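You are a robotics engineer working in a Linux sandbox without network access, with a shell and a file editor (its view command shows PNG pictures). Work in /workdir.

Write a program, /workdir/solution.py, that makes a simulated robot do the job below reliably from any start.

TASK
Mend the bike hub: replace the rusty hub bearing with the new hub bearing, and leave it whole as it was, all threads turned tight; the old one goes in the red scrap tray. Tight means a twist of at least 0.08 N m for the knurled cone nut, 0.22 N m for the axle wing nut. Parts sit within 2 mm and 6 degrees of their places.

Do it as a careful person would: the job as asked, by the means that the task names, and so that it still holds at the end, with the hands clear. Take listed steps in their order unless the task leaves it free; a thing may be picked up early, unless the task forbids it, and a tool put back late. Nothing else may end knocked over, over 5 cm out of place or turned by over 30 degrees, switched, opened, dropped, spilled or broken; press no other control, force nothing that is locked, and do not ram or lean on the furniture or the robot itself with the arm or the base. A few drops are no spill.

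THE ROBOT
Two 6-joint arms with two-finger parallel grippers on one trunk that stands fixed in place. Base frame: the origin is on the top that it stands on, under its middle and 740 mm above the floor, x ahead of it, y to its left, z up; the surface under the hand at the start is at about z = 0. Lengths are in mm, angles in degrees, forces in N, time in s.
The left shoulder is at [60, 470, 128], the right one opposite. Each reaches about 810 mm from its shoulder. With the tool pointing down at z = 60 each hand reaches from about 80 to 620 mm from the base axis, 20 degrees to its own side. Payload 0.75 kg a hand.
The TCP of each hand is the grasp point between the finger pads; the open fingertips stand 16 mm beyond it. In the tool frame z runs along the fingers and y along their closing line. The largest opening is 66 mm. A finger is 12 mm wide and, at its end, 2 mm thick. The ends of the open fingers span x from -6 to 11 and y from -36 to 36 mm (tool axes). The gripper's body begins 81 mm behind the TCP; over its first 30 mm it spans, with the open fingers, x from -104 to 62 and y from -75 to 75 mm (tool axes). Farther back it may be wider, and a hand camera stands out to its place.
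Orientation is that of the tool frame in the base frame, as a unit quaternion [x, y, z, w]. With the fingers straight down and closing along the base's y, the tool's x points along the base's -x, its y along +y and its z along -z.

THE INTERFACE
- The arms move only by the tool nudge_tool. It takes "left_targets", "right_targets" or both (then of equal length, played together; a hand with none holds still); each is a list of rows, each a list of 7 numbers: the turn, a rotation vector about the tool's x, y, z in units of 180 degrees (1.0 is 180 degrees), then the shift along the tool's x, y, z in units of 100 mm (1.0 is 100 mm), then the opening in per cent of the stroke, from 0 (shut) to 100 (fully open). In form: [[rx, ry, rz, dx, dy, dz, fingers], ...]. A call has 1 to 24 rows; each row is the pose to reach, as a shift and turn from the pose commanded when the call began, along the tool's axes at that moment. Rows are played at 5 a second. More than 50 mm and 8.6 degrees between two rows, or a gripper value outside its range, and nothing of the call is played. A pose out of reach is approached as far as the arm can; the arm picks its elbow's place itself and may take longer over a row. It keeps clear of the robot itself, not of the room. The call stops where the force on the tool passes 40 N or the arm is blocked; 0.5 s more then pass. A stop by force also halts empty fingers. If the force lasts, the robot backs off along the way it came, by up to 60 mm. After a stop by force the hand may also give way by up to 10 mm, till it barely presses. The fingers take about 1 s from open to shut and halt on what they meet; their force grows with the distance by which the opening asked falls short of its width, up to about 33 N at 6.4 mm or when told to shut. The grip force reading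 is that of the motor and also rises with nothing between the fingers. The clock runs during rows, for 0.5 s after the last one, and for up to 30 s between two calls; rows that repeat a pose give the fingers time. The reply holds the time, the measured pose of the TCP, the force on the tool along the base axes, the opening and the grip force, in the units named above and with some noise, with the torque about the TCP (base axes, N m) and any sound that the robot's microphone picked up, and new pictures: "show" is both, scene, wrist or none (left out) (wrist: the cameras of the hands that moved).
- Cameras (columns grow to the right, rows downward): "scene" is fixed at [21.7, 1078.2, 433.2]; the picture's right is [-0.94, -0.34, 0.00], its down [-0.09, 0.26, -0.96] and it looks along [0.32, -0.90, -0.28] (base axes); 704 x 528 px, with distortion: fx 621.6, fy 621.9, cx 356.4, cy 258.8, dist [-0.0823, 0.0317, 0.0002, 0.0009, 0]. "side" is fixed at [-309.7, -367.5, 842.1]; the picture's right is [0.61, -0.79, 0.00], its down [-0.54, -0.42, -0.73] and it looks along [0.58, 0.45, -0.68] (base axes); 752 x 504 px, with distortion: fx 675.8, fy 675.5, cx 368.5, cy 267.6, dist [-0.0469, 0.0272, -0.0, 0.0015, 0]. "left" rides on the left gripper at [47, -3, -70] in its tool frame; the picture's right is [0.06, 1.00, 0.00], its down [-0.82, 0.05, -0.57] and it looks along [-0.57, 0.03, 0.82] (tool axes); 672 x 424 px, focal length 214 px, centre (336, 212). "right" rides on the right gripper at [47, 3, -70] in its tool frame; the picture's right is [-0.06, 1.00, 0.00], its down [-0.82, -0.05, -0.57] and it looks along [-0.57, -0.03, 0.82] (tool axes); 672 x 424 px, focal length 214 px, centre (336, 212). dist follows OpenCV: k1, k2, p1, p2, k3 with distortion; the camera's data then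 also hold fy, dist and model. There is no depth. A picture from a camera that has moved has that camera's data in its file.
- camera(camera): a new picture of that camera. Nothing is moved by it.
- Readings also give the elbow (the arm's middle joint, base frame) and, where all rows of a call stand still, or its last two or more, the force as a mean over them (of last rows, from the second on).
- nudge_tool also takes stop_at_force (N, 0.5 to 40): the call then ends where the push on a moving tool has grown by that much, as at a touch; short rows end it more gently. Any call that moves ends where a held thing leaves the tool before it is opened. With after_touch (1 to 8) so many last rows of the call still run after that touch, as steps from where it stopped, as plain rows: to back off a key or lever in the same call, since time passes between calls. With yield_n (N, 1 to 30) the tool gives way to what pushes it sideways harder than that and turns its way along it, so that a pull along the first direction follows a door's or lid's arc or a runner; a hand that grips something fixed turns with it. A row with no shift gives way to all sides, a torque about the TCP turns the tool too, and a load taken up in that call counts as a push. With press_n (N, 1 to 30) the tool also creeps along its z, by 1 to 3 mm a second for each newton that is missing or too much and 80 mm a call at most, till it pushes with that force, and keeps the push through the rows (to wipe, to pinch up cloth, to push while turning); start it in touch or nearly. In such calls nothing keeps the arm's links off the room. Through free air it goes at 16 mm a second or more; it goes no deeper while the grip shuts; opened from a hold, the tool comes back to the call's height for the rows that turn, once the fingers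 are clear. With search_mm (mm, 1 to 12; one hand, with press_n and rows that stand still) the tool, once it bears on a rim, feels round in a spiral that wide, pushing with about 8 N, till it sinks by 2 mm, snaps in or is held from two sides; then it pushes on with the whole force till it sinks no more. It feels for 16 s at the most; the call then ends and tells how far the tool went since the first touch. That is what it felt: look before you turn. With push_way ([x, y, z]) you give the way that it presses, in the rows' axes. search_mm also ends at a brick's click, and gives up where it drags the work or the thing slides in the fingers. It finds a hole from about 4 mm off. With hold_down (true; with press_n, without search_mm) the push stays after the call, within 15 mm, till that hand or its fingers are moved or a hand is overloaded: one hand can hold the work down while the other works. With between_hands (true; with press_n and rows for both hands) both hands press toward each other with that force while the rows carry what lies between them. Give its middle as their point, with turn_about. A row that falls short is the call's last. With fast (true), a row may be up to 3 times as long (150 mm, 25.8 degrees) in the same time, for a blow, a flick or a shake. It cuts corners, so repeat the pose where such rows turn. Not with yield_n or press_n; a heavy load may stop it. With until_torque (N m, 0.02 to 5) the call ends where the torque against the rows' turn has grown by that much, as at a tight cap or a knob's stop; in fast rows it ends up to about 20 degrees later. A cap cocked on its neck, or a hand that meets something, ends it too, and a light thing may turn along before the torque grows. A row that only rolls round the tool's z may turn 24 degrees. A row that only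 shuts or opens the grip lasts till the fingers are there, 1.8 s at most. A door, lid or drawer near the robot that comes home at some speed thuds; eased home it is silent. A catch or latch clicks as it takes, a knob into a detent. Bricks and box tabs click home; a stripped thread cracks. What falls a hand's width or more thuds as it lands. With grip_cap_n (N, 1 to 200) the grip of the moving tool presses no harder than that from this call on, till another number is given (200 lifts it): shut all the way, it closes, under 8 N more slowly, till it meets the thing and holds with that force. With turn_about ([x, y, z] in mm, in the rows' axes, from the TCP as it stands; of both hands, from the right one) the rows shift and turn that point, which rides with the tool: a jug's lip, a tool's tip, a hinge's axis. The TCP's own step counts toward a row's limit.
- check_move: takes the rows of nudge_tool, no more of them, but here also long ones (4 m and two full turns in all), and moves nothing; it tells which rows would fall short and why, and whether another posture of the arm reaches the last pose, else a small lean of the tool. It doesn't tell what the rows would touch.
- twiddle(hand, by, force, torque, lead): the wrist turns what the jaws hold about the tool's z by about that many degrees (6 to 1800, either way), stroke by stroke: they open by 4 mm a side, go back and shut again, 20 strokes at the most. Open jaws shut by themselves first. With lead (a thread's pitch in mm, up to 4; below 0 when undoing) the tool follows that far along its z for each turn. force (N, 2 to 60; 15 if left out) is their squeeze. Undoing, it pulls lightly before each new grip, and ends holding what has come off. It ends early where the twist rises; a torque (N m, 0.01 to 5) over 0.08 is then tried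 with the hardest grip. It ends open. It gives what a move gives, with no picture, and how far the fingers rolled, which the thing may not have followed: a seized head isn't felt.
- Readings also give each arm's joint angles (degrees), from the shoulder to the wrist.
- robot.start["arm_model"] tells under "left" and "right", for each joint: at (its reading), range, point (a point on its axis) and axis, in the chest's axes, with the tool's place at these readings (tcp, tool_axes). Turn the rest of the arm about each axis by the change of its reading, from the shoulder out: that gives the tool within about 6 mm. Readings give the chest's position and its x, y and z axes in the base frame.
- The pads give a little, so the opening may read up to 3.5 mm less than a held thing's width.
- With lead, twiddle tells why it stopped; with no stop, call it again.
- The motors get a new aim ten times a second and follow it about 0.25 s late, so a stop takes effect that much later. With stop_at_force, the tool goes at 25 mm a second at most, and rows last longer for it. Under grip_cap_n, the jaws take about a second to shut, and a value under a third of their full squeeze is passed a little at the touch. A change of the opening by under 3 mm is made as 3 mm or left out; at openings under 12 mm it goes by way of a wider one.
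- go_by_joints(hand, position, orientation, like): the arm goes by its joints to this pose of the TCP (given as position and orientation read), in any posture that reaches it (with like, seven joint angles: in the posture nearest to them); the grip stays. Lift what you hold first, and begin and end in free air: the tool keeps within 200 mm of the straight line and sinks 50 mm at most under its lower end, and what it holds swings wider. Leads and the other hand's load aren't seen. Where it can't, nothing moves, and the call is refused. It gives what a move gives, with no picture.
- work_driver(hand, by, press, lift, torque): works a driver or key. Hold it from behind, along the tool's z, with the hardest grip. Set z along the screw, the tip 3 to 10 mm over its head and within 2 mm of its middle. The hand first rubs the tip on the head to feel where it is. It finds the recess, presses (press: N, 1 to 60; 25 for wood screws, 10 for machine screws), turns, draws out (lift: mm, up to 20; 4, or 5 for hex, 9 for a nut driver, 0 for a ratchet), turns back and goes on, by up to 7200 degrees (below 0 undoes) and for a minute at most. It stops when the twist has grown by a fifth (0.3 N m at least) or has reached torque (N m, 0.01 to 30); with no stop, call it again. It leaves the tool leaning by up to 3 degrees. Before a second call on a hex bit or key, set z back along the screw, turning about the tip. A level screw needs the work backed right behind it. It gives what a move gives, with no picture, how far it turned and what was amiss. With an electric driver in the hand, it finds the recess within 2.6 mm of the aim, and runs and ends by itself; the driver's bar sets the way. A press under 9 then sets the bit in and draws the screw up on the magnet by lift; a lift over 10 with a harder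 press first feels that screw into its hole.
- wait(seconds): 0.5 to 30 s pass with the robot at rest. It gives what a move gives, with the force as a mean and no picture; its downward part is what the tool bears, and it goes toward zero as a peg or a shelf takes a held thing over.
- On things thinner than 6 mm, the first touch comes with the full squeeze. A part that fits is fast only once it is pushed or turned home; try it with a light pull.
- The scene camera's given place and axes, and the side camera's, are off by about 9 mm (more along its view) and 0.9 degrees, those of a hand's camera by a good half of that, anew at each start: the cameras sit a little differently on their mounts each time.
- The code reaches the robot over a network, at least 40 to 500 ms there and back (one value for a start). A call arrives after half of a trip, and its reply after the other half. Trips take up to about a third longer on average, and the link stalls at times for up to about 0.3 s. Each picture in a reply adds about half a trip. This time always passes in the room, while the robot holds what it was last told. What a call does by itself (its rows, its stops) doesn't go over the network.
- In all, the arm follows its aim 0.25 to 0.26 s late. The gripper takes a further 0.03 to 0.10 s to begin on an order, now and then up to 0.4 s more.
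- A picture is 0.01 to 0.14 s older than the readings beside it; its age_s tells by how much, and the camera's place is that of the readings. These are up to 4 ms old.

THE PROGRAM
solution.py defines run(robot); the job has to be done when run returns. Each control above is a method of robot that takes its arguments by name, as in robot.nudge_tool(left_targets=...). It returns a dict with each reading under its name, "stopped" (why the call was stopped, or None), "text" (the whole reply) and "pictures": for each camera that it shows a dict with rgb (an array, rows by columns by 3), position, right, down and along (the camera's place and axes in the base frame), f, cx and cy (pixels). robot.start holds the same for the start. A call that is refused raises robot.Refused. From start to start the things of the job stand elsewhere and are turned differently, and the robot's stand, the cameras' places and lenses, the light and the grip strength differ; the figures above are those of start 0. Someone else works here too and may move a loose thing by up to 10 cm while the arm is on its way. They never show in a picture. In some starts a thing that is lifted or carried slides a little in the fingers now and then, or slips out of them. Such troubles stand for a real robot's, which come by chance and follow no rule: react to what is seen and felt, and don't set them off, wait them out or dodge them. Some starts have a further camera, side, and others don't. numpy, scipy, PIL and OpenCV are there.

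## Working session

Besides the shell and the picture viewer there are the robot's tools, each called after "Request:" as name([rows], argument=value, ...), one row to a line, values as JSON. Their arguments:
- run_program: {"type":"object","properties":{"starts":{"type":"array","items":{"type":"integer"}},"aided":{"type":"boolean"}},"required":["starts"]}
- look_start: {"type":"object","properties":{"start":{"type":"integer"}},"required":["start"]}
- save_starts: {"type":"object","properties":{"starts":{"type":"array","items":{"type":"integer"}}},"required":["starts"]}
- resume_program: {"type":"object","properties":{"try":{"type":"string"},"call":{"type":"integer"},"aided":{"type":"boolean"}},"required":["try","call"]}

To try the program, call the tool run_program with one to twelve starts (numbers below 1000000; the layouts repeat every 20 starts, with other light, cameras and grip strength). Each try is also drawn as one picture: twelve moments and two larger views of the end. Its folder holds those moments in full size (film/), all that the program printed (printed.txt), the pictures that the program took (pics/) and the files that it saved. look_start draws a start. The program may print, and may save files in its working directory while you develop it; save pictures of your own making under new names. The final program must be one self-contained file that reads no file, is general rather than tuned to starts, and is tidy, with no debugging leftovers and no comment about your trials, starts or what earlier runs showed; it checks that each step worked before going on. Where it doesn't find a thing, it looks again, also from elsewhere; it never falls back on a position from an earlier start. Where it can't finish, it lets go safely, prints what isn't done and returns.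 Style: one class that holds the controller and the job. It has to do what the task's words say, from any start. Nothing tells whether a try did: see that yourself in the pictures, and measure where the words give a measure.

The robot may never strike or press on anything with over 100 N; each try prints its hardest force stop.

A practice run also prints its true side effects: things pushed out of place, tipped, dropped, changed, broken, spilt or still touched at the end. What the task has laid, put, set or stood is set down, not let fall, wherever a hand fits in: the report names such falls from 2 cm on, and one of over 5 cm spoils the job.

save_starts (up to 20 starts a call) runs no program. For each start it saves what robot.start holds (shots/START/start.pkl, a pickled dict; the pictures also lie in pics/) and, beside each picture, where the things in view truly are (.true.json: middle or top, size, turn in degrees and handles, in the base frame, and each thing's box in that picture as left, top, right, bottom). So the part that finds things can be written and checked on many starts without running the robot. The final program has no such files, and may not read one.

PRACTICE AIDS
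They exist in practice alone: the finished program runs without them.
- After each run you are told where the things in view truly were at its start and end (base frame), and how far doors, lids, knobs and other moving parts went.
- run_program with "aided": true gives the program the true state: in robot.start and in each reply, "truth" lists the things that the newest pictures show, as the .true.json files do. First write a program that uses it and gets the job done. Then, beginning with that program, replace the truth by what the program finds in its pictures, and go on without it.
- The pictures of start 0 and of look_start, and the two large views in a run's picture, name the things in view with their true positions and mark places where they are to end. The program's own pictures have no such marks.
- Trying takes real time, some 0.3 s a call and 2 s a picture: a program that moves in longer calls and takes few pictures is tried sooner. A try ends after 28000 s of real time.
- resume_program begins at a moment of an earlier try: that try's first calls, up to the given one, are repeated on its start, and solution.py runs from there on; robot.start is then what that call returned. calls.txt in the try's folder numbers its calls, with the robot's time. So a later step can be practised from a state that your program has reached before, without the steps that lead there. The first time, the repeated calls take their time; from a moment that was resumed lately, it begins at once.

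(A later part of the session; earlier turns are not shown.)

```bash
cd /workdir; sed -n 330,720p solution.py
```

```text
    """Pixels of points given in the camera's frame."""
    return points[..., :2] / np.maximum(points[..., 2:], 1e-3) * view.f + view.centre


def sample(view, mask, points):
    """A mask at points given in the camera's frame; what is out of sight counts as unset."""
    pixels = np.clip(project(view, points) + 0.5, 0, np.array(mask.shape[::-1]) - 1)
    column, row = np.moveaxis(pixels.astype(int), -1, 0)
    return (mask * view.clear)[row, column] * (points[..., 2] > 10)


def colour_masks(rgb):
    """Sorts the pixels by their colour, measured against that of the green table; "light" is their log brightness."""
    level = np.log(cv2.GaussianBlur(rgb.astype(np.float32), (0, 0), 0.8) + 6)
    measures = np.dstack([level[..., 1] - level[..., 0], level[..., 1] - level[..., 2], level[..., 1]])
    green = (measures[..., 0] > 0.08) & (measures[..., 1] > 0.2)
    over_red, over_blue, light = np.moveaxis(measures - (np.median(measures[green], 0) if green.any() else 0), -1, 0)
    table = (over_red > -0.15) & (over_red < 0.2) & (over_blue > -0.17) & (over_blue < 0.3) & (rgb.min(2) < 215)
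    return dict(table=table, light=light, glare=~table & ((rgb.max(2) > 230) | (light > 0.45)),
                worn=(over_red > -0.4) & (over_red < 0) & (np.abs(over_blue - 0.05) < 0.17) & (np.abs(light) < 0.4),
                grey=~table & (np.hypot(over_red + 0.26, over_blue + 0.22) < 0.2), blue=over_blue < -0.44,
                gold=(over_red < -0.3) & (over_blue > 0.2), red=(over_red < -0.75) & (over_blue < 0.1),
                rust=(over_red < -0.36) & (over_red > -0.85) & (np.abs(over_blue) < 0.3))


def stress_hue(colours):
    """Relative colours with hue stressed over brightness, so that shadows count little."""
    grey = colours.mean(-1, keepdims=True)
    return (colours - grey) * 2.0 + grey * 0.6


def make_view(picture, joints, gap):
    soft = cv2.GaussianBlur(picture["rgb"].astype(np.float32) + 12, (0, 0), 0.6)
    softer = cv2.GaussianBlur(stress_hue(np.log(soft)), (0, 0), 1.0)
    return SimpleNamespace(soft=soft, slopes=[cv2.Sobel(softer, -1, 1 - k, k) / 8 for k in (0, 1)],
                           colours=colour_masks(picture["rgb"]), evidence={}, f=picture["f"], joints=joints, gap=gap,
                           centre=np.array([picture["cx"], picture["cy"]]) - 0.5)


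def edge_profiles(view, pixels, normals, span, step=0.5):
    """The strength of colour change across each point, for offsets along its normal."""
    offsets = np.arange(-span - step, span + step * 1.5, step)
    colours = 0
    for aside in (-0.8, 0, 0.8):
        at = pixels[:, None] + normals[:, None] * offsets[:, None] + aside * normals[:, None, ::-1] * [-1, 1]
        colours += cv2.remap(view.soft, at.astype(np.float32), None, cv2.INTER_CUBIC, borderMode=cv2.BORDER_REPLICATE)
    colours = stress_hue(colours / colours.mean(1, keepdims=True))
    return offsets[1:-1], np.linalg.norm(colours[:, 2:] - colours[:, :-2], axis=2) / (2 * step)


def edge_pixels(view, frame, points, sides):
    pixels = project(view, apply(frame, points))
    return pixels, unit((project(view, apply(frame, points + sides * 0.1)) - pixels)[:, ::-1] * [1, -1])


def fit_edges(view, outline, frame, cover, guess=None, spans=(4, 3, 2)):
    """Moves a model onto the edges in a picture.

    The model is expected at `frame` in the camera's frame, with covariance `cover`; `outline(frame)` gives
    its visible edge points and their directions. Returns the step from there, the information gained on
    it and the share of points that lie on an edge.
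    """
    step = np.zeros(6) if guess is None else step_of(inverse(frame) @ guess)
    prior, gained = np.linalg.inv(cover), np.zeros((6, 6))
    for span in spans + (None,):
        points, sides = outline(frame @ nudge(step))
        if len(points) < 12:
            return step, gained, 0.0
        pixels, normals = edge_pixels(view, frame @ nudge(step), points, sides)
        offsets, strength = edge_profiles(view, pixels, normals, span or 2)
        if span is None:
            matched = (np.abs(offsets[strength.argmax(1)]) <= 1) & (strength.max(1) > 0.05)
            return step, gained, matched.mean()
        slopes = np.stack([((project(view, apply(frame @ nudge(step + d), points)) - pixels) * normals).sum(1) * 1e3
                           for d in np.eye(6) * 1e-3], 1)
        appeal = (strength ** 3 / (strength ** 2 + 0.15 ** 2) / (strength.max(1, keepdims=True) + 1e-6)) ** 2
        move = np.zeros(6)
        for width in np.geomspace(span * 0.6, max(span * 0.2, 0.6), 8):
            weight = appeal * np.exp(-0.5 * ((offsets - (slopes @ move)[:, None]) / width) ** 2)
            total = weight.sum(1) + 1e-9
            trust = total / (total + 0.5) / (width * 1.5) ** 2
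            gained = slopes.T @ (slopes * trust[:, None])
            move = np.linalg.solve(gained + prior, slopes.T @ (trust * (weight @ offsets) / total) - prior @ step)
        step = step + move


def best_placing(view, outline, frames, shifts, paint=None, favours=1.0):
    """Of all frames and shifts, both in the camera's frame, the pair that puts a model best on the edges.

    `paint` gives a colour and a function from a frame to the points that should have it; `favours` weighs the frames.
    """
    best, top = frames[0], 0.0
    for frame, favour in zip(frames, np.broadcast_to(favours, len(frames))):
        points, sides = outline(frame)
        if len(points) < 12:
            continue
        normals = edge_pixels(view, frame, points, sides)[1].astype(np.float32)
        at = project(view, apply(frame, points) + shifts[:, None]).astype(np.float32)
        across = sum(cv2.remap(view.slopes[k], at, None, cv2.INTER_LINEAR) * normals[:, k, None] for k in (0, 1))
        score = np.minimum(np.linalg.norm(across, axis=2), 0.15).mean(1) * favour
        if paint:
            spots = apply(frame, paint[1](frame)[0]) + shifts[:, None]
            score += 0.12 * sample(view, view.colours[paint[0]], spots).sum(1) / max(spots.shape[1], 1)
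        if score.max() > top:
            best, top = pose(shifts[score.argmax()]) @ frame, score.max()
    return best


def silhouette(outlines, corner, size):
    """A picture of this corner and size, in which the convex hulls of some sets of pixels are filled."""
    canvas = np.zeros(size[::-1], np.uint8)
    for outline in outlines:
        hull = cv2.convexHull(np.round(np.clip(outline - corner, -2e3, 2e3) * 16).astype(np.int32))
        cv2.fillConvexPoly(canvas, hull, 255, cv2.LINE_8, 4)
    return canvas.astype(np.float32) / 255


def place_silhouette(view, evidence, this, frame, blur, reach):
    """Slides a part's silhouette over the evidence for it. Returns the best score and the shift in pixels."""
    middle = apply(frame, this.middle)
    if middle[2] < 50 or not sample(view, view.clear, middle):
        return 0.0, np.zeros(2)
    outlines = [project(view, apply(frame, lump)) for lump in this.lumps]
    corner = np.vstack(outlines).min(0).astype(int) - int(2.5 * blur)
    size = np.vstack(outlines).max(0).astype(int) + int(2.5 * blur) + 2 - corner
    ends = [project(view, apply(frame, polar(this.bore, np.arange(0, 360, 20), z))) for z in (0, this.paint[2])]
    hole = silhouette(ends[:1], corner, size) * silhouette(ends[1:], corner, size)
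    body = silhouette(outlines, corner, size) * (1 - hole)
    rim = body - cv2.GaussianBlur(body, (0, 0), blur)
    slack = int(reach * view.f / middle[2]) + 1
    patch = cv2.getRectSubPix(evidence, (size + 2 * slack).tolist(), (corner + (size - 1) / 2).tolist())
    scores = cv2.matchTemplate(patch, 0.75 * rim / np.abs(rim).sum() + 0.25 * body / body.sum(), cv2.TM_CCORR)
    _, best, _, at = cv2.minMaxLoc(scores)
    return best, np.subtract(at, slack)


def turns_at(this, leans, step=20):
    """Turns in which a part leans by these angles, all ways round, about `step` degrees apart."""
    counts = [int(360 / step * max(np.sin(np.radians(lean)), this.winged)) + 1 for lean in leans]
    return [spin(heading) @ rot([np.radians(lean), 0, 0]) for lean, count in zip(leans, counts)
            for heading in np.linspace(0, 360, count, endpoint=False)]


def all_turns(this):
    """Turns that point a part's axis all ways."""
    if this.winged:
        return [turn @ rot([0, np.radians(tip), 0])
                for turn in turns_at(this, range(0, 181, 30), 30) for tip in (0, -30, 30)]
    return turns_at(this, range(0, 91 if this.two_faced else 181, 18))


# ---------------------------------------------------------------- the robot

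JOINTS = [0, 1, 3, 4, 5, 6]
SLACK = np.array([0.15, 0.65, 0.35, 0.18, 0.25, 0.15])
ROLL_END = 162.0
SWING = 14.0
RIGHT_HAND_REST = np.array([300.0, -470.0, 325.0])
SURVEY_PLACES = np.array([(160, 160), (170, 320), (300, 40), (150, -20), (320, 200), (250, -150)])
HUB_VIEWS = [(100, 0, 0, 300), (70, 25, 55, 205), (0, 25, 55, 200), (-70, 25, 55, 200), (-110, 0, 0, 300)]
CRUISE_HEIGHT = 197.0
REACH, EASY_REACH = 740.0, 575.0
LOOSE_SPREAD, TRUST = (2, 2, 1, 0.3, 0.3), 0.03
GRIP_TILTS = (0, 8, 15, 22, 28, 38, 46, -15, -28, -38, -44)

# The filter's state: joint offsets, joint sag, camera mount, arm base, the hub's x, y and turn, and a rest
# that holds only near the present posture.
OFFSET, SAG, MOUNT = slice(0, 6), slice(6, 12), slice(12, 18)
BASE, HUB, LOCAL = slice(18, 24), slice(24, 27), slice(27, 33)
SPREAD = np.r_[[1.5] * 6, 0.01, 0.3, 0.4, 1, 1, 0.01, 7, 7, 7, 0.6, 0.6, 0.6, 0.1, 0.1, 4, 0.3, 0.3, 0.01,
               20, 20, 4, 0.8, 0.8, 0.8, 0.15, 0.15, 0.15]

# The map of heights over the table: first cell, cell size and cell count along x, y and z.
MAP_START, MAP_STEP, MAP_SIZE = np.array([-140, -400, 0]), np.array([4, 4, 8]), (180, 240, 36)
MAP_CELLS = np.dstack(np.indices(MAP_SIZE[:2])) * MAP_STEP[:2] + MAP_START[:2]
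TRUNK = [((0, 0), 46, 85)] + [((-0.5 * (top - 100), 0), 28, top) for top in range(120, 300, 30)]


class HubMender:
    """Controls the left arm and does the job. A step that fails raises RuntimeError and is tried again."""

    def __init__(self, robot):
        self.robot, self.reply = robot, robot.start
        model, chest = robot.start["arm_model"]["left"], np.array(robot.start["chest position"])
        self.home = np.array(model["at"])[JOINTS]
        self.limits = np.array(model["range"])[JOINTS]
        self.pivots = np.array(model["point"])[JOINTS] + chest
        self.axes = unit(np.array(model["axis"])[JOINTS])
        self.home_tool = pose(model["tcp"] + chest, Rotation.from_matrix(np.transpose(model["tool_axes"])).as_matrix())
        picture = robot.start["pictures"]["left"]
        axes = Rotation.from_matrix(np.transpose([picture[key] for key in ("right", "down", "along")])).as_matrix()
        self.given_mount = inverse(self.read_pose("left")) @ pose(picture["position"], axes)
        self.state, self.cover = np.zeros(len(SPREAD)), np.diag(SPREAD ** 2)
        self.joints = self.filtered_at = self.read_joints()
        self.slack, self.opening = SLACK.copy(), 66.0
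        self.resync()
        self.stack = {name: PARTS[name].seat for name in ["old"] + OVER_BEARING}
        self.turns, self.first_turns, self.loose, self.tight = {}, {}, {}, set()
        self.held = self.grasp = self.first_grasp = self.tray = self.heights = self.fixed_rooms = None
        self.width, self.neck, self.idle_twist, self.failures, self.last_place = 0.0, 0.0, 0.05, 0, None
        self.first_views, self.doubted = [], []
        self.steps = [("survey", None), *(("remove", name) for name in OVER_BEARING[::-1] + ["old"]),
                      *(("install", name) for name in ["new"] + OVER_BEARING), ("discard", "old")]

    # ------------------------------------------------------------ arm model

    def chain(self, joints):
        """The tool's pose as the robot reads it, with each joint's pivot and axis."""
        turn, shift, pivots, axes = np.eye(3), np.zeros(3), [], []
        for pivot, axis, angle in zip(self.pivots, self.axes, np.radians(joints - self.home)):
            pivots.append(turn @ pivot + shift)
            axes.append(turn @ axis)
            local = rot(axes[-1] * angle)
            turn, shift = local @ turn, local @ (shift - pivots[-1]) + pivots[-1]
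        return pose(shift, turn) @ self.home_tool, np.array(pivots), np.array(axes)

    def jacobian(self, joints):
        tool, pivots, axes = self.chain(joints)
        return np.vstack([np.radians(np.cross(axes, tool[:3, 3] - pivots).T), axes.T])

    def weight_torques(self, joints):
        tool, pivots, axes = self.chain(joints)
        centres = np.array([(pivots[1] + pivots[2]) / 2, (pivots[2] + pivots[4]) / 2, apply(tool, (-8, 0, -120))])
        weights = np.array([0.8, 0.7, 0.9]) * 9.81e-3 * (np.arange(6)[:, None] <= [1, 2, 5])
        return ((np.cross(centres - pivots[:, None], -UP) * axes[:, None]).sum(2) * weights).sum(1)

    def tool_at(self, joints, state=None):
        """Where the tool truly is at these joint readings."""
        state = self.state if state is None else state
        tool = nudge(state[BASE]) @ self.chain(joints + state[OFFSET] + state[SAG] * self.weight_torques(joints))[0]
        return pose(tool[:3, 3] + state[LOCAL][:3], rot(np.radians(state[LOCAL][3:])) @ tool[:3, :3])

    def mount(self, state=None):
        return self.given_mount @ nudge((self.state if state is None else state)[MOUNT])

    def in_camera(self, view, frame=None, state=None):
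        """A frame of the room as the camera of a view sees it."""
        room = inverse(self.tool_at(view.joints, state) @ self.mount(state))
        return room if frame is None else room @ frame

    def solve(self, target, joints):
        joints = np.array(joints, float)
        for _ in range(30):
            miss = miss_of(self.tool_at(joints), target)
            if np.abs(miss).max() < 0.02:
                inside = (joints > self.limits[:, 0] + 3).all() and (joints < self.limits[:, 1] - 3).all()
                return joints if inside and joints[2] > 23 and abs(joints[3]) < 85 and joints[4] > 12 else None
            change = np.linalg.lstsq(self.jacobian(joints), miss, rcond=None)[0]
            joints += change * min(1, 20 / (np.abs(change).max() + 1e-9))
        return None

    def outward(self, place):
        """The heading from the shoulder to a place; there the wrist is in the middle of its roll."""
        return np.degrees(np.arctan2(*(place[:2] - self.pivots[0][:2])[::-1]))

    def stretch(self, target):
        """How far a pose takes the wrist beyond an easy reach; there the joints' friction reads as a large force."""
        wrist = apply(target @ inverse(self.home_tool), self.pivots[4])
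        return max(np.linalg.norm(wrist - self.pivots[1]) - EASY_REACH, 0)

    def reach(self, target):
        outward = self.outward(target[:3, 3])
        roll = wrap(turn_of(target) - outward)
        for seed in (roll, roll - 360 * np.sign(roll)):
            joints = self.solve(target, [-outward, 10, 70, 0, 70, seed])
            if joints is not None:
                return joints
        return None

    # ------------------------------------------------------------ readings

    def read_pose(self, hand):
        return pose(self.reply[f"{hand}_position"], Rotation.from_quat(self.reply[f"{hand}_orientation"]).as_matrix())

    def read_joints(self):
        """The joint readings, made finer by the reading of the tool's place."""
        joints = np.array(self.reply["left_joint angles"])[JOINTS]
        slopes = self.jacobian(joints)[:3]
        miss = self.reply["left_position"] - self.chain(joints)[0][:3, 3]
        return joints + slopes.T @ np.linalg.solve(slopes @ slopes.T + 6 * np.eye(3), miss)

    @property
    def tool(self):
        return self.tool_at(self.joints)

    @property
    def gap(self):
        return self.reply["left_finger_gap"]

    @property
    def leans(self):
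        """Whether a link of the arm has pressed on something in the last move."""
        return any(float(force) > 10 for force in re.findall(r"leant on .*? (\d+) N", self.reply["text"]))

    @property
    def axle(self):
        return self.state[HUB][:2]

    @property
    def held_height(self):
        return (self.tool @ self.grasp)[2, 3]

    # ------------------------------------------------------------ motion

    def resync(self):
        self.order, self.aimed = self.joints.copy(), self.joints.copy()
        self.bias, self.lag, self.way = np.zeros((3, 6))

    def rows(self, orders, unwrapped=False):
        steps = [step_of(inverse(self.chain(self.order)[0]) @ self.chain(order)[0]) for order in orders]
        for last, step in zip(steps, steps[1:]) if unwrapped else ():
            if np.linalg.norm(step[3:] - last[3:]) > 200:
                step[3:] -= 360 * unit(step[3:])
        return [[*(step[3:] / 180), *(step[:3] / 100), min(self.opening / 66, 1) * 100] for step in steps]

    def play(self, orders, opening=None, free=True, **options):
        """Plays joint orders as rows; `free` says that the hand touches nothing on the way.

        Returns False where a nut's twist ends the move, or the fingers slide off a part that is still on the axle.
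        """
        self.opening = self.opening if opening is None else opening
        fine = [self.order]
        for order in orders:
            step = step_of(inverse(self.chain(fine[-1])[0]) @ self.chain(order)[0])
            rolls = np.abs(order - fine[-1])[:5].max() < 1e-6
            count = int(max(np.linalg.norm(step[:3]) / 44, np.abs(order - fine[-1])[5] / 23 if rolls
                            else np.linalg.norm(step[3:]) / 8)) + 1
            fine += list(np.linspace(fine[-1], order, count + 1)[1:])
        for first in range(1, len(fine), 24):
            piece, expected, way, leant = fine[first:first + 24], self.joints, np.zeros(6), self.leans
            self.reply = self.robot.nudge_tool(left_targets=self.rows(piece), **options)
            self.joints, self.order = self.read_joints(), piece[-1]
            stop = self.reply["stopped"] or "the arm touched something" * (self.leans and not leant)
            short = np.array(re.findall(r"short by ([\d.]+) mm and ([\d.]+) degrees", self.reply["text"]), float)
            if stop or short.size:
                self.resync()
                if "torque" in stop or ("left the tool" in stop and not self.held):
                    return False
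                if stop or short.max() > 8:
                    raise RuntimeError(stop or "the arm fell short")
                free = False
        for order in piece:
            dragged = np.clip(expected, order - self.bias - self.slack, order - self.bias + self.slack)
            expected, way = dragged, np.where(np.abs(dragged - expected) > 0.01, np.sign(dragged - expected), way)
        self.lag, self.way = np.clip(expected - self.joints, -0.7, 0.7), way
        if free:
            self.learn_lag()
        return True

    def learn_lag(self):
        """Learns each joint's offset and dead band from how far it lagged in the last move."""
        self.bias = np.clip(self.bias + 0.9 * self.lag, -2, 2)
        self.slack = np.clip(self.slack + 0.06 * self.lag * self.way, SLACK / 2, SLACK * 2)

    def line(self, target, start, pace=30.0):
        """Joint angles along the straight way from a posture to a pose."""
        first = self.tool_at(start)
        way = miss_of(first, target)
        count = int(max(np.linalg.norm(way[:3]) / pace, np.linalg.norm(way[3:]) / 6)) + 1
        path = [start]
        for step in np.outer(np.arange(1, count + 1) / count, way):
            path.append(self.solve(pose(first[:3, 3] + step[:3], rot(np.radians(step[3:])) @ first[:3, :3]), path[-1]))
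            if path[-1] is None:
                raise RuntimeError("a pose is out of reach")
        return path[1:]

    def follow(self, path, **options):
        """Plays a path, leading each joint by its dead band."""
        ways = np.clip(np.diff([self.aimed] + path, axis=0) / 0.03, -1, 1)
        self.aimed = path[-1]
        orders = [joints + self.bias + self.slack * way for joints, way in zip(path, ways)]
        return self.play(orders + orders[-1:], **options)

    def go(self, target, pace=30.0, **options):
        return self.follow(self.line(target, self.aimed, pace), **options)

    def rise(self, by, pace=15.0):
        self.aimed = self.joints.copy()
        self.follow(self.climb(self.joints, self.tool[2, 3] + by, pace))

    def cruise_height(self):
        """The height of the tool at which it and its load pass over the hub."""
        return CRUISE_HEIGHT + max(18, np.linalg.norm(self.grasp[:3, 3]) if self.held else 0)

    def climb(self, joints, height, pace=30.0):
        """Joint angles straight up from a posture to a height, or as far toward it as the arm reaches."""
        path, frame = [joints], self.tool_at(joints)
        rise = height - frame[2, 3]
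        for by in np.linspace(0, rise, int(rise / pace) + 2)[1:] if rise > 4 else ():
            joints = self.solve(raised(frame, by), path[-1])
            if joints is None:
```

```bash
cd /workdir; sed -n 720,1130p solution.py
```

```text
            if joints is None:
                break
            path.append(joints)
        return path

    def route(self, target):
        """A path up, across and down to a pose, clear of tall things and of the robot itself; else None."""
        end, choices = self.reach(target), []
        for high in self.cruise_height() + np.array([0, 50, 110]) if end is not None else ():
            up, down = self.climb(self.joints, high), self.climb(end, high)
            dense = [self.chain(joints)[0] for joints in np.linspace(up[-1], down[-1], 9)]
            steps = np.array([miss_of(*pair) for pair in zip(dense, dense[1:])]) / [36, 36, 36, 7.5, 7.5, 7.5]
            count = int(8 * np.linalg.norm(steps.reshape(-1, 3), axis=1).max()) + 1
            for bow in (0, 12, -12):
                way = np.linspace(up[-1], down[-1], count + 1)
                way[:, 0] += bow * np.sin(np.linspace(0, np.pi, count + 1))
                across = [self.climb(joints, high)[-1] for joints in way[1:-1]]
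                room = [self.tall_room(joints) for joints in [up[-1], down[-1]] + across]
                choices.append((min(min(room) - min(*room[:2], 25), -3), up[1:] + across + down[::-1]))
                if choices[-1][0] == -3 and self.allowed(choices[-1][1]):
                    return choices[-1][1]
        tight = sorted((choice for choice in choices if choice[0] < -3), key=lambda choice: -choice[0])
        return next((path for _, path in tight if self.allowed(path)), None)

    def tall_room(self, joints):
        """How far the hand is from the tall things on the table."""
        if self.fixed_rooms is None:
            return np.inf
        points = apply(self.tool_at(joints), hand_points(66))
        return self.room_at(self.fixed_rooms, points[points[:, 2] < MAP_STEP[2] * MAP_SIZE[2]]).min(initial=np.inf)

    def arm_room(self, joints):
        """How far the arm's links are from the tall things on the table."""
        pivots = self.chain(joints)[1]
        points = np.linspace(pivots[[1, 2]], pivots[[2, 4]], 9).reshape(-1, 3)
        low = (points[:, 2] < 340) & (np.linalg.norm(points[:, :2] - pivots[0, :2], axis=1) > 150)
        return self.room_at(self.fixed_rooms, points[low]).min(initial=np.inf)

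    def allowed(self, path):
        """Asks the robot whether it would follow a path that comes near its trunk or its shoulder."""
        places = np.array([self.tool_at(joints)[:2, 3] for joints in path])
        if min(np.linalg.norm(places - post, axis=1).min() for post in (0, self.pivots[0][:2])) > 190:
            return True
        rows = self.rows(path[::-(len(path) // 24 + 1)][::-1], unwrapped=True)
        return "short" not in self.robot.check_move(left_targets=rows)["text"]

    def travel(self, target, opening=None):
        path = self.route(target)
        if path is None:
            raise RuntimeError("a pose is out of reach")
        self.aimed = self.joints.copy()
        self.follow(path, opening=opening)

    def look_down_on(self, place, side=0.0, height=250.0):
        """A view of a place on the table, from as nearly above it as the arm reaches; else None."""
        heading = self.outward(place) + side
        poses = [pose(polar(-back, heading, height) + [*place, 0], hand_turn(heading, tilt))
                 for tilt, back in ((0, 0), (15, 85), (25, 150), (35, 220))]
        for above in sorted(poses, key=self.stretch):
            joints = self.reach(above)
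            if joints is not None and self.tall_room(joints) > 10 and self.route(above):
                self.travel(above, None if self.held else 66)
                return self.look()
        return None

    def settle(self, target, within=1.0, height=1.0, tries=6):
        """Creeps onto a pose in single steps, each time with the fewest joints that will do."""
        scale = np.array([within, within, height, 0.8, 0.8, 1.5])
        for attempt in range(tries + 1):
            miss = miss_of(self.tool, target) / scale
            self.aimed = self.joints.copy()
            if max(np.hypot(*miss[:2]), *np.abs(miss[2:])) < 1 + 0.12 * attempt:
                return True
            if attempt == tries:
                return False
            slopes, choices = self.jacobian(self.joints) / scale[:, None], []
            lead = self.order - self.bias - self.joints
            for chosen in lattice(*[(0, 1)] * 6)[1:]:
                change = np.linalg.lstsq(slopes * chosen, miss, rcond=None)[0] * chosen
                reverses = change * lead < np.abs(change) * self.slack / 2
                doubt = slopes * chosen * np.where(reverses, 0.05 + 0.2 * self.slack, 0.05)
                choices.append((((slopes @ change - miss) ** 2).sum() + (doubt ** 2).sum(), change))
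            change = min(choices, key=lambda choice: choice[0])[1]
            eased = np.clip(lead, -0.7 * self.slack, 0.7 * self.slack)
            self.play([self.joints + self.bias + np.where(change != 0, change + self.slack * np.sign(change), eased)])

    def fingers(self, opening):
        self.play([self.order], opening, free=False)

    def let_go(self, opening):
        """Takes the push off and opens the fingers, at least till they are clear of what they hold."""
        opening = min(max(opening, self.gap + 12 * (self.opening == 0)), 66)
        self.aimed = self.joints.copy()
        self.follow([self.joints], opening=opening, free=False)
        if self.gap < opening - 4:
            self.fingers(opening)
        self.held = None

    def roll(self, angle, rise=0.0, pace=22.5, **options):
        count = max(int(np.ceil(abs(angle) / pace)), 1)
        change = np.linalg.solve(self.jacobian(self.joints), [0, 0, rise, 0, 0, 0]) * (np.arange(6) < 5)
        self.aimed = self.aimed + change + [0, 0, 0, 0, 0, angle]
        orders = [self.order + [0, 0, 0, 0, 0, angle * (k + 1) / count] for k in range(count)]
        if rise:
            orders = orders[:count // 2] + [order + change for order in [self.order, *orders][count // 2:]]
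        return self.play(orders, free=False, **options)

    def clear_right_hand(self):
        hand = self.read_pose("right")
        way = hand[:3, :3].T @ (RIGHT_HAND_REST - hand[:3, 3])
        if np.linalg.norm(way) > 60:
            shifts = np.linspace(0, way, min(int(np.linalg.norm(way) / 40) + 2, 25))[1:]
            self.robot.nudge_tool(right_targets=[[0, 0, 0, *(shift / 100), 100] for shift in shifts])

    # ------------------------------------------------------------ seeing

    def look(self):
        self.play([self.order], free=False, show="wrist")
        kept = np.exp(-np.abs((self.joints - self.filtered_at) / [20, 20, 20, 20, 20, 90]).sum())
        fade = np.ones(len(SPREAD))
        fade[LOCAL] = kept
        self.state, self.cover = self.state * fade, self.cover * np.outer(fade, fade)
        self.cover[LOCAL, LOCAL] += np.diag(SPREAD[LOCAL] ** 2) * (1.05 - kept ** 2)
        self.filtered_at = self.joints
        return self.last_view()

    def last_view(self):
        """The newest picture, with the pixels that the fingers leave clear."""
        view = make_view(self.reply["pictures"]["left"], self.joints, self.gap)
        covered = np.zeros(view.soft.shape[:2], np.uint8)
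        corners = np.array([(8, 1.3, 16), (7.5, 0, 16), (-1.9, 0, 16),
                            (-27, 7, -55), (-27, 40, -55), (19, 27, -40), (17, 5, -40)])
        for side in (-1, 1):
            points = apply(inverse(self.mount()), (corners + [0, view.gap / 2, 0]) * [1, side, 1])
            cv2.fillConvexPoly(covered, cv2.convexHull(np.clip(project(view, points), -5e3, 5e3).astype(np.int32)), 1)
        covered[[0, -1]] = covered[:, [0, -1]] = 1
        view.clear = cv2.dilate(covered, np.ones((7, 7), np.uint8)) == 0
        return view

    def outline(self, view, shape, screens=()):
        """A function from a frame in the camera's to the edges of a shape there that nothing hides."""
        def edges(frame):
            points, sides = shape_edges(shape, inverse(frame)[:3, 3])
            shown = sample(view, view.clear, apply(frame, points))
            for screen, screen_frame in screens:
                back = inverse(screen_frame)
                shown &= ~hidden(screen, apply(back @ frame, points), back[:3, 3], 1.0)
            return points[shown], sides[shown]
        return edges

    def calibrate(self, view, outline, placed, guess=None, spans=(5, 3, 2)):
        """Updates the filter from a model whose frame in the camera's is placed(state)."""
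        frame = placed(self.state)
        changes = np.eye(len(SPREAD)) * 1e-3
        slopes = np.stack([step_of(inverse(frame) @ placed(self.state + change)) * 1e3 for change in changes], 1)
        cover = slopes @ self.cover @ slopes.T
        step, gained, share = fit_edges(view, outline, frame, cover, guess, spans)
        if share < 0.6:
            return False
        gain = self.cover @ slopes.T @ np.linalg.inv(cover)
        self.state = self.state + gain @ step
        self.cover = self.cover - gain @ (cover - np.linalg.inv(gained + np.linalg.inv(cover))) @ gain.T
        return True

    def see_fingers(self, view, reach=0):
        edges = finger_edges(view.gap)
        shifts = lattice(around(reach, 1), around(reach, 1), around(reach, 1.5))
        guess = best_placing(view, lambda frame: edges, [inverse(self.mount())], shifts)
        return self.calibrate(view, lambda frame: edges, lambda state: inverse(self.mount(state)), guess)

    def hub_frame(self, state=None):
        x, y, turn = (self.state if state is None else state)[HUB]
        return upright(x, y, 0, turn)

    def hub_shape(self, without=None):
        shape = list(STAND)
        for name, height in self.stack.items():
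            if name != without and not (name in BEARINGS and "shell" in self.stack):
                known = name in self.turns and name == list(self.stack)[-1]
                shape += moved(PARTS[name].shape if known else PARTS[name].plain,
                               self.turns[name] - self.state[HUB][2] if known else 0, height)
        return shape

    def see_hub(self, view, reach=0, guess=None):
        def placed(state):
            return self.in_camera(view, self.hub_frame(state), state)
        screens = [(PARTS[self.held].shape, inverse(self.mount()) @ self.grasp)] if self.held else []
        outline, frame = self.outline(view, self.hub_shape(), screens), placed(self.state)
        if reach:
            shifts = lattice(around(reach, 1), around(reach, 1), [0]) @ frame[:3, :3].T
            guess = best_placing(view, outline, [frame], shifts)
        return self.calibrate(view, outline, placed, guess)

    def painted(self, view, name, frame):
        """The share of the part's top that has its colour, of what is in sight."""
        colour, radius, height = PARTS[name].paint
        points = apply(frame, polar(radius, np.arange(0, 360, 15), height))
        coloured = sample(view, view.colours[colour] | view.colours["glare"], points)
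        return coloured.sum() / max(sample(view, view.clear, points).sum(), 6)

    def match(self, view, name, frame, shifts, spread, screens=(), trust=0.0):
        """Seeks a part near a frame of the room, in any turn; `trust` favours the frame's own turn.

        Returns how well it fits and its frame.
        """
        outline, seen = self.outline(view, PARTS[name].shape, screens), self.in_camera(view, frame)
        shifts, leaning = shifts @ seen[:3, :3].T, lean_of(frame) > 0.1
        for span, step in PARTS[name].turn_steps or [(0, 1)]:
            turns = around(span / 2, step)
            seen = best_placing(view, outline, [seen @ upright(turn=turn) for turn in turns], shifts,
                                favours=1 + trust * (np.abs(turns) < 13))
            shifts = np.zeros((1, 3))
        spread = np.array([*spread, 3 if PARTS[name].turn_steps else 0.01])
        step, _, share = fit_edges(view, outline, seen, np.diag(spread ** 2))
        seen = seen @ nudge(step)
        frame = inverse(self.in_camera(view)) @ seen
        fit = share * (self.painted(view, name, seen) > 0.4)
        return fit, frame if leaning else upright(*frame[:3, 3], turn_of(frame))

    def see_loose(self, view, name, reach=4, least=0.6):
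        """Checks that a part lies where it is believed to, and refines that place."""
        frame, fit = self.loose[name], 0
        if lean_of(frame) < 40:
            fit, seen = self.match(view, name, frame, flat_grid(reach, 0.8), LOOSE_SPREAD, trust=TRUST)
        if fit <= least and lean_of(frame) > 0.1:
            least = 0.15
            fit, seen = self.fit_silhouette([view], name, apply(frame, PARTS[name].middle), [frame[:3, :3]], reach)
        if fit > least:
            self.loose[name] = seen
        return fit > least

    def see_on_axle(self, view, name, low, high):
        """Checks that a part is the top one on the axle, between two heights, and notes its height and turn."""
        shifts = lattice(around(1, 1), around(1, 1), around((high - low) / 2, 1))
        screens, trust = [(AXLE, self.in_camera(view, self.hub_frame()))], TRUST * (name in self.turns)
        expected = upright(*self.axle, (low + high) / 2, self.turns.get(name, 0))
        share, frame = self.match(view, name, expected, shifts, (1, 1, 2, 0.3, 0.3), screens, trust)
        if share > 0.55:
            self.turns[name] = turn_of(frame)
            self.first_turns.setdefault(name, self.turns[name])
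            return frame[2, 3]
        return None

    def see_held(self, view, name):
        """Measures how the part sits in the fingers; if it is not where it was, seeks it where it may have slid."""
        this, camera = PARTS[name], self.mount()
        outline, frame = self.outline(view, this.shape), inverse(camera) @ self.first_grasp
        spin_spread = 3 if this.turn_steps else 0.01
        step, _, share = fit_edges(view, outline, frame, np.diag(np.square([1, 1, 0.8, 1, 1, spin_spread])))
        if share < 0.72 or np.linalg.norm(step[:3]) > 1.5:
            pad = pose((2, 0, 12))
            frames = [inverse(camera) @ pad @ nudge([0, 0, 0, 0, lean, 0]) @ inverse(pad) @ self.first_grasp
                      for lean in around(24, 4)]
            frames = [frame for frame in frames if inverse(frame)[2, 3] > this.height + 14] or [frame]
            shifts = lattice(around(8, 0.8), [0], np.arange(-8, this.height - this.tip + 1, 0.8))
            slid = best_placing(view, outline, frames, shifts @ camera[:3, :3])
            further, _, better = fit_edges(view, outline, slid, np.diag(np.square([1.5] * 5 + [spin_spread])))
            if better > max(share + 0.14, 0.65):
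                frame, step, share = slid, further, better
                self.first_grasp = camera @ frame @ nudge(step)
        if share > 0.5:
            self.grasp = camera @ frame @ nudge(step)
        return share > 0.5

    # ------------------------------------------------------------ finding

    def gold_spots(self, view):
        """Where the cone nut may be: gold patches of its size, with table round them."""
        _, _, stats, centres = cv2.connectedComponentsWithStats(
            cv2.morphologyEx((view.colours["gold"] & view.clear).astype(np.uint8), cv2.MORPH_CLOSE, np.ones((9, 9))))
        camera, spots = inverse(self.in_camera(view)), []
        for (_, _, wide, tall, area), centre in zip(stats[1:], centres[1:]):
            ray = camera[:3, :3] @ [*((centre - view.centre) / view.f), 1]
            depth = (PARTS["cone"].seat + 8 - camera[2, 3]) / min(ray[2], -1e-3)
            spot = camera[:3, 3] + ray * depth
            ground = self.in_camera(view, upright(*spot[:2]))
            table = sample(view, view.colours["table"], apply(ground, polar(90, np.arange(0, 360, 10), 0))).mean()
            if 25 < max(wide, tall) * depth / view.f < 75 and table > 0.3:
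                spots.append((area * table, spot[:2]))
        return [spot for _, spot in sorted(spots, key=lambda found: -found[0])]

    def lock_on_hub(self, view, spot):
        """Finds the nuts and the stand's plate apart, as the camera's lean is still unknown, and then the whole."""
        frame, kept = self.in_camera(view, upright(*spot)), self.state.copy()
        flat = frame[:3, :3].T
        nuts = [body for name in ("cone", "spacer", "wing") for body in moved(PARTS[name].plain, 0, PARTS[name].seat)]
        gold = self.outline(view, CONE_PAINT, [(nuts[1:], frame)])
        top = best_placing(view, self.outline(view, nuts), [frame], flat_grid(18, 1) @ flat, ("gold", gold))
        screens = [(self.hub_shape()[len(STAND):], top)]
        blue = self.outline(view, PLATE_PAINT, screens)
        turned = [top @ upright(turn=turn) for turn in around(90, 5)]
        plate = best_placing(view, self.outline(view, FOOT, screens), turned, flat_grid(20, 1.6) @ flat, ("blue", blue))
        for colour, points in (("gold", apply(top, gold(frame)[0])), ("blue", apply(plate, blue(plate)[0]))):
            if sample(view, view.colours[colour], points).sum() < max(8, 0.6 * len(points)):
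                return False
        lean = np.cross(UP, unit(apply(inverse(plate) @ top, UP * 140)))
        foot = inverse(self.in_camera(view)) @ plate
        self.state[HUB] = *foot[:2, 3], turn_of(foot)
        if not self.see_hub(view, guess=plate @ pose(turn=rot(lean))):
            self.state = kept
        return self.state is not kept

    def find_hub(self):
        for place in SURVEY_PLACES:
            view = self.look_down_on(place, height=330)
            if view:
                self.see_fingers(view)
                if any(self.lock_on_hub(view, spot) for spot in self.gold_spots(view)[:4]):
                    return view
        raise RuntimeError("the hub was not found")

    def evidence(self, view, name):
        """1 where a pixel speaks for the part, -1 against it, and 0 where known or bulkier things account for it."""
        if name in view.evidence:
            return view.evidence[name]
        this, colours = PARTS[name], view.colours
        colour = this.paint[0]
        things = [(self.hub_shape(name)[0 if colour == "blue" else 2:], self.hub_frame())]
        things += [(PARTS[key].shape, frame) for key, frame in self.loose.items() if key != name]
        lumps = [apply(self.in_camera(view, frame), lump) for shape, frame in things for lump in lumps_of(shape)]
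        known = silhouette([project(view, lump) for lump in lumps if lump[:, 2].min() > 10], 0, view.clear.shape[::-1])
        known = cv2.dilate(known, np.ones((3, 3))) > 0
        own = colours[colour] | (colours["grey"] | colours["glare"]) * (colour != "rust")
        weight = np.where(own, 1, 0.6 if colour == "grey" else 0.2)
        shaded = np.interp(colours["light"], (-1.5, -1, -0.3), (1, 0, -1))
        weight = np.where(colours["table"] | colours["worn"], shaded, weight)
        weight = np.where(known, np.interp(colours["light"], (-0.9, 0), (0.5, -0.5)) * this.dark, weight)
        for other in ("red", "blue", "gold"):
            if other != colour:
                weight[colours[other] & (colours["light"] > -1.2) & (known | (other != "gold"))] = -1
        if colour == "gold":
            weight = np.where(colours["gold"], 1, np.minimum(weight, -0.4))
        girth = 1.3 * this.girth * view.f / max(inverse(self.in_camera(view))[2, 3] - 130, 70)
        core = cv2.distanceTransform((weight > -0.5).astype(np.uint8), cv2.DIST_L2, 3) > girth
        bulky = cv2.distanceTransform((~core).astype(np.uint8), cv2.DIST_L2, 3) < girth + 2
        view.evidence[name] = (np.minimum(weight, ~bulky | known) * view.clear).astype(np.float32)
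        return view.evidence[name]

    def patch_votes(self, views, name, points):
        """How much the views show a patch of the part's colour and size at each point."""
        votes, sizes = np.zeros(len(points)), np.geomspace(2, 32, 5)
        for view in views:
            evidence, seen = self.evidence(view, name), apply(self.in_camera(view), points)
            size = np.abs(np.log(0.6 * PARTS[name].radius * view.f / np.maximum(seen[:, 2:], 1) / sizes)).argmin(1)
            for index, blur in enumerate(sizes):
                patches = np.subtract(*(cv2.GaussianBlur(evidence, (0, 0), blur * wider) for wider in (1, 2.2)))
                votes[size == index] += sample(view, patches, seen[size == index])
        return votes / len(views)

    def likely_places(self, views, name):
        """Places on the table or the hub at which the views agree on the part; beside fixed things, only new ones."""
        levels, on_hub = np.arange(24) * MAP_STEP[2] + 5, np.linalg.norm(MAP_CELLS - self.axle, axis=2) < 36
        in_reach = np.linalg.norm(MAP_CELLS - self.pivots[0][:2], axis=2) < REACH
        open_ground = (ndimage.minimum_filter(self.heights, 5) < 48) & in_reach
        perched = on_hub[..., None] & (levels > min(PARTS[name].seat, 110) - 12)
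        possible = open_ground[..., None] & (perched | (levels < 46))
        points, votes = np.argwhere(possible) * MAP_STEP + MAP_START + UP * 5, np.zeros(possible.shape)
        found, beside = self.patch_votes(views, name, points), self.beside_fixed(points)
        if beside.any():
            found[beside] -= 1.5 * np.maximum(self.patch_votes(self.first_views, name, points[beside]), 0)
        votes[possible] = found
        peaks = np.argwhere((votes == ndimage.maximum_filter(votes, (9, 9, 5))) & (votes > 0.06))
        return peaks[np.argsort(-votes[tuple(peaks.T)])][:7] * MAP_STEP + MAP_START + UP * 5

    def beside_fixed(self, points):
        return np.zeros(len(points), bool) if self.fixed_rooms is None else self.room_at(self.fixed_rooms, points) < 22

    def in_sight(self, view, name, place):
        """Whether neither the fingers nor the hub hide a place from a view."""
        hub = inverse(self.hub_frame())
        eye = apply(hub, inverse(self.in_camera(view))[:3, 3])
        screened = place[2] < 100 and hidden(self.hub_shape(name), apply(hub, place[None]), eye)[0]
        return sample(view, view.clear, apply(self.in_camera(view), place)) and not screened

    def fit_silhouette(self, views, name, middle, turns, reach, axes=()):
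        """Of some turns of a part near a place, refines the one that suits the views best about some axes.

        Returns its score and its frame. Each view may shift the silhouette; the rays through it give the place.
        """
        this = PARTS[name]
        seen = [(view, self.evidence(view, name), self.in_camera(view))
                for view in views if self.in_sight(view, name, middle)]

        def best_of(turns, middle, blur, reach):
            frames = [pose(middle - turn @ this.middle, turn) for turn in turns]
            fits = [[place_silhouette(view, evidence, this, camera @ frame, blur, reach)
                     for view, evidence, camera in seen] for frame in frames]
            scores = [sum(score for score, _ in fit) / max(len(seen), min(len(views), 1.5)) for fit in fits]
            best, normal, move = np.argmax(scores), np.diag([0.01, 0.01, 100 if len(seen) == 1 else 0.01]), np.zeros(3)
            for (score, shift), (view, _, camera) in zip(fits[best], seen):
                pixel = project(view, apply(camera, middle)) + shift
                ray = unit(camera[:3, :3].T @ [*((pixel - view.centre) / view.f), 1])
                across = (np.eye(3) - np.outer(ray, ray)) * max(score, 0) ** 2
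                normal, move = normal + across, move + across @ (inverse(camera)[:3, 3] - middle)
            return scores[best], turns[best], middle + np.linalg.solve(normal, move)

        _, turn, middle = best_of(turns, middle, 3, reach)
        for step in (10, 10, 5, 2.5) if len(axes) else (0,):
            tips = [np.zeros(3)] + [np.radians(step) * way * axis for axis in axes for way in (-1, 1)]
            score, turn, middle = best_of([rot(tip) @ turn for tip in tips], middle, 2, 5)
        frame = pose(middle - turn @ this.middle, turn)
        if this.two_faced and frame[2, 2] < -0.01:
            frame = frame @ pose(2 * this.middle, FINGERS_DOWN)
        return score, frame

    def lay_out(self, views, name, place, reach):
        """How the part may lie at a place: a score and a frame for each way, the best first.

        On the table it lies in one of a few ways and at a known height; any other way has to fit clearly better.
        """
        this, fits = PARTS[name], []
```

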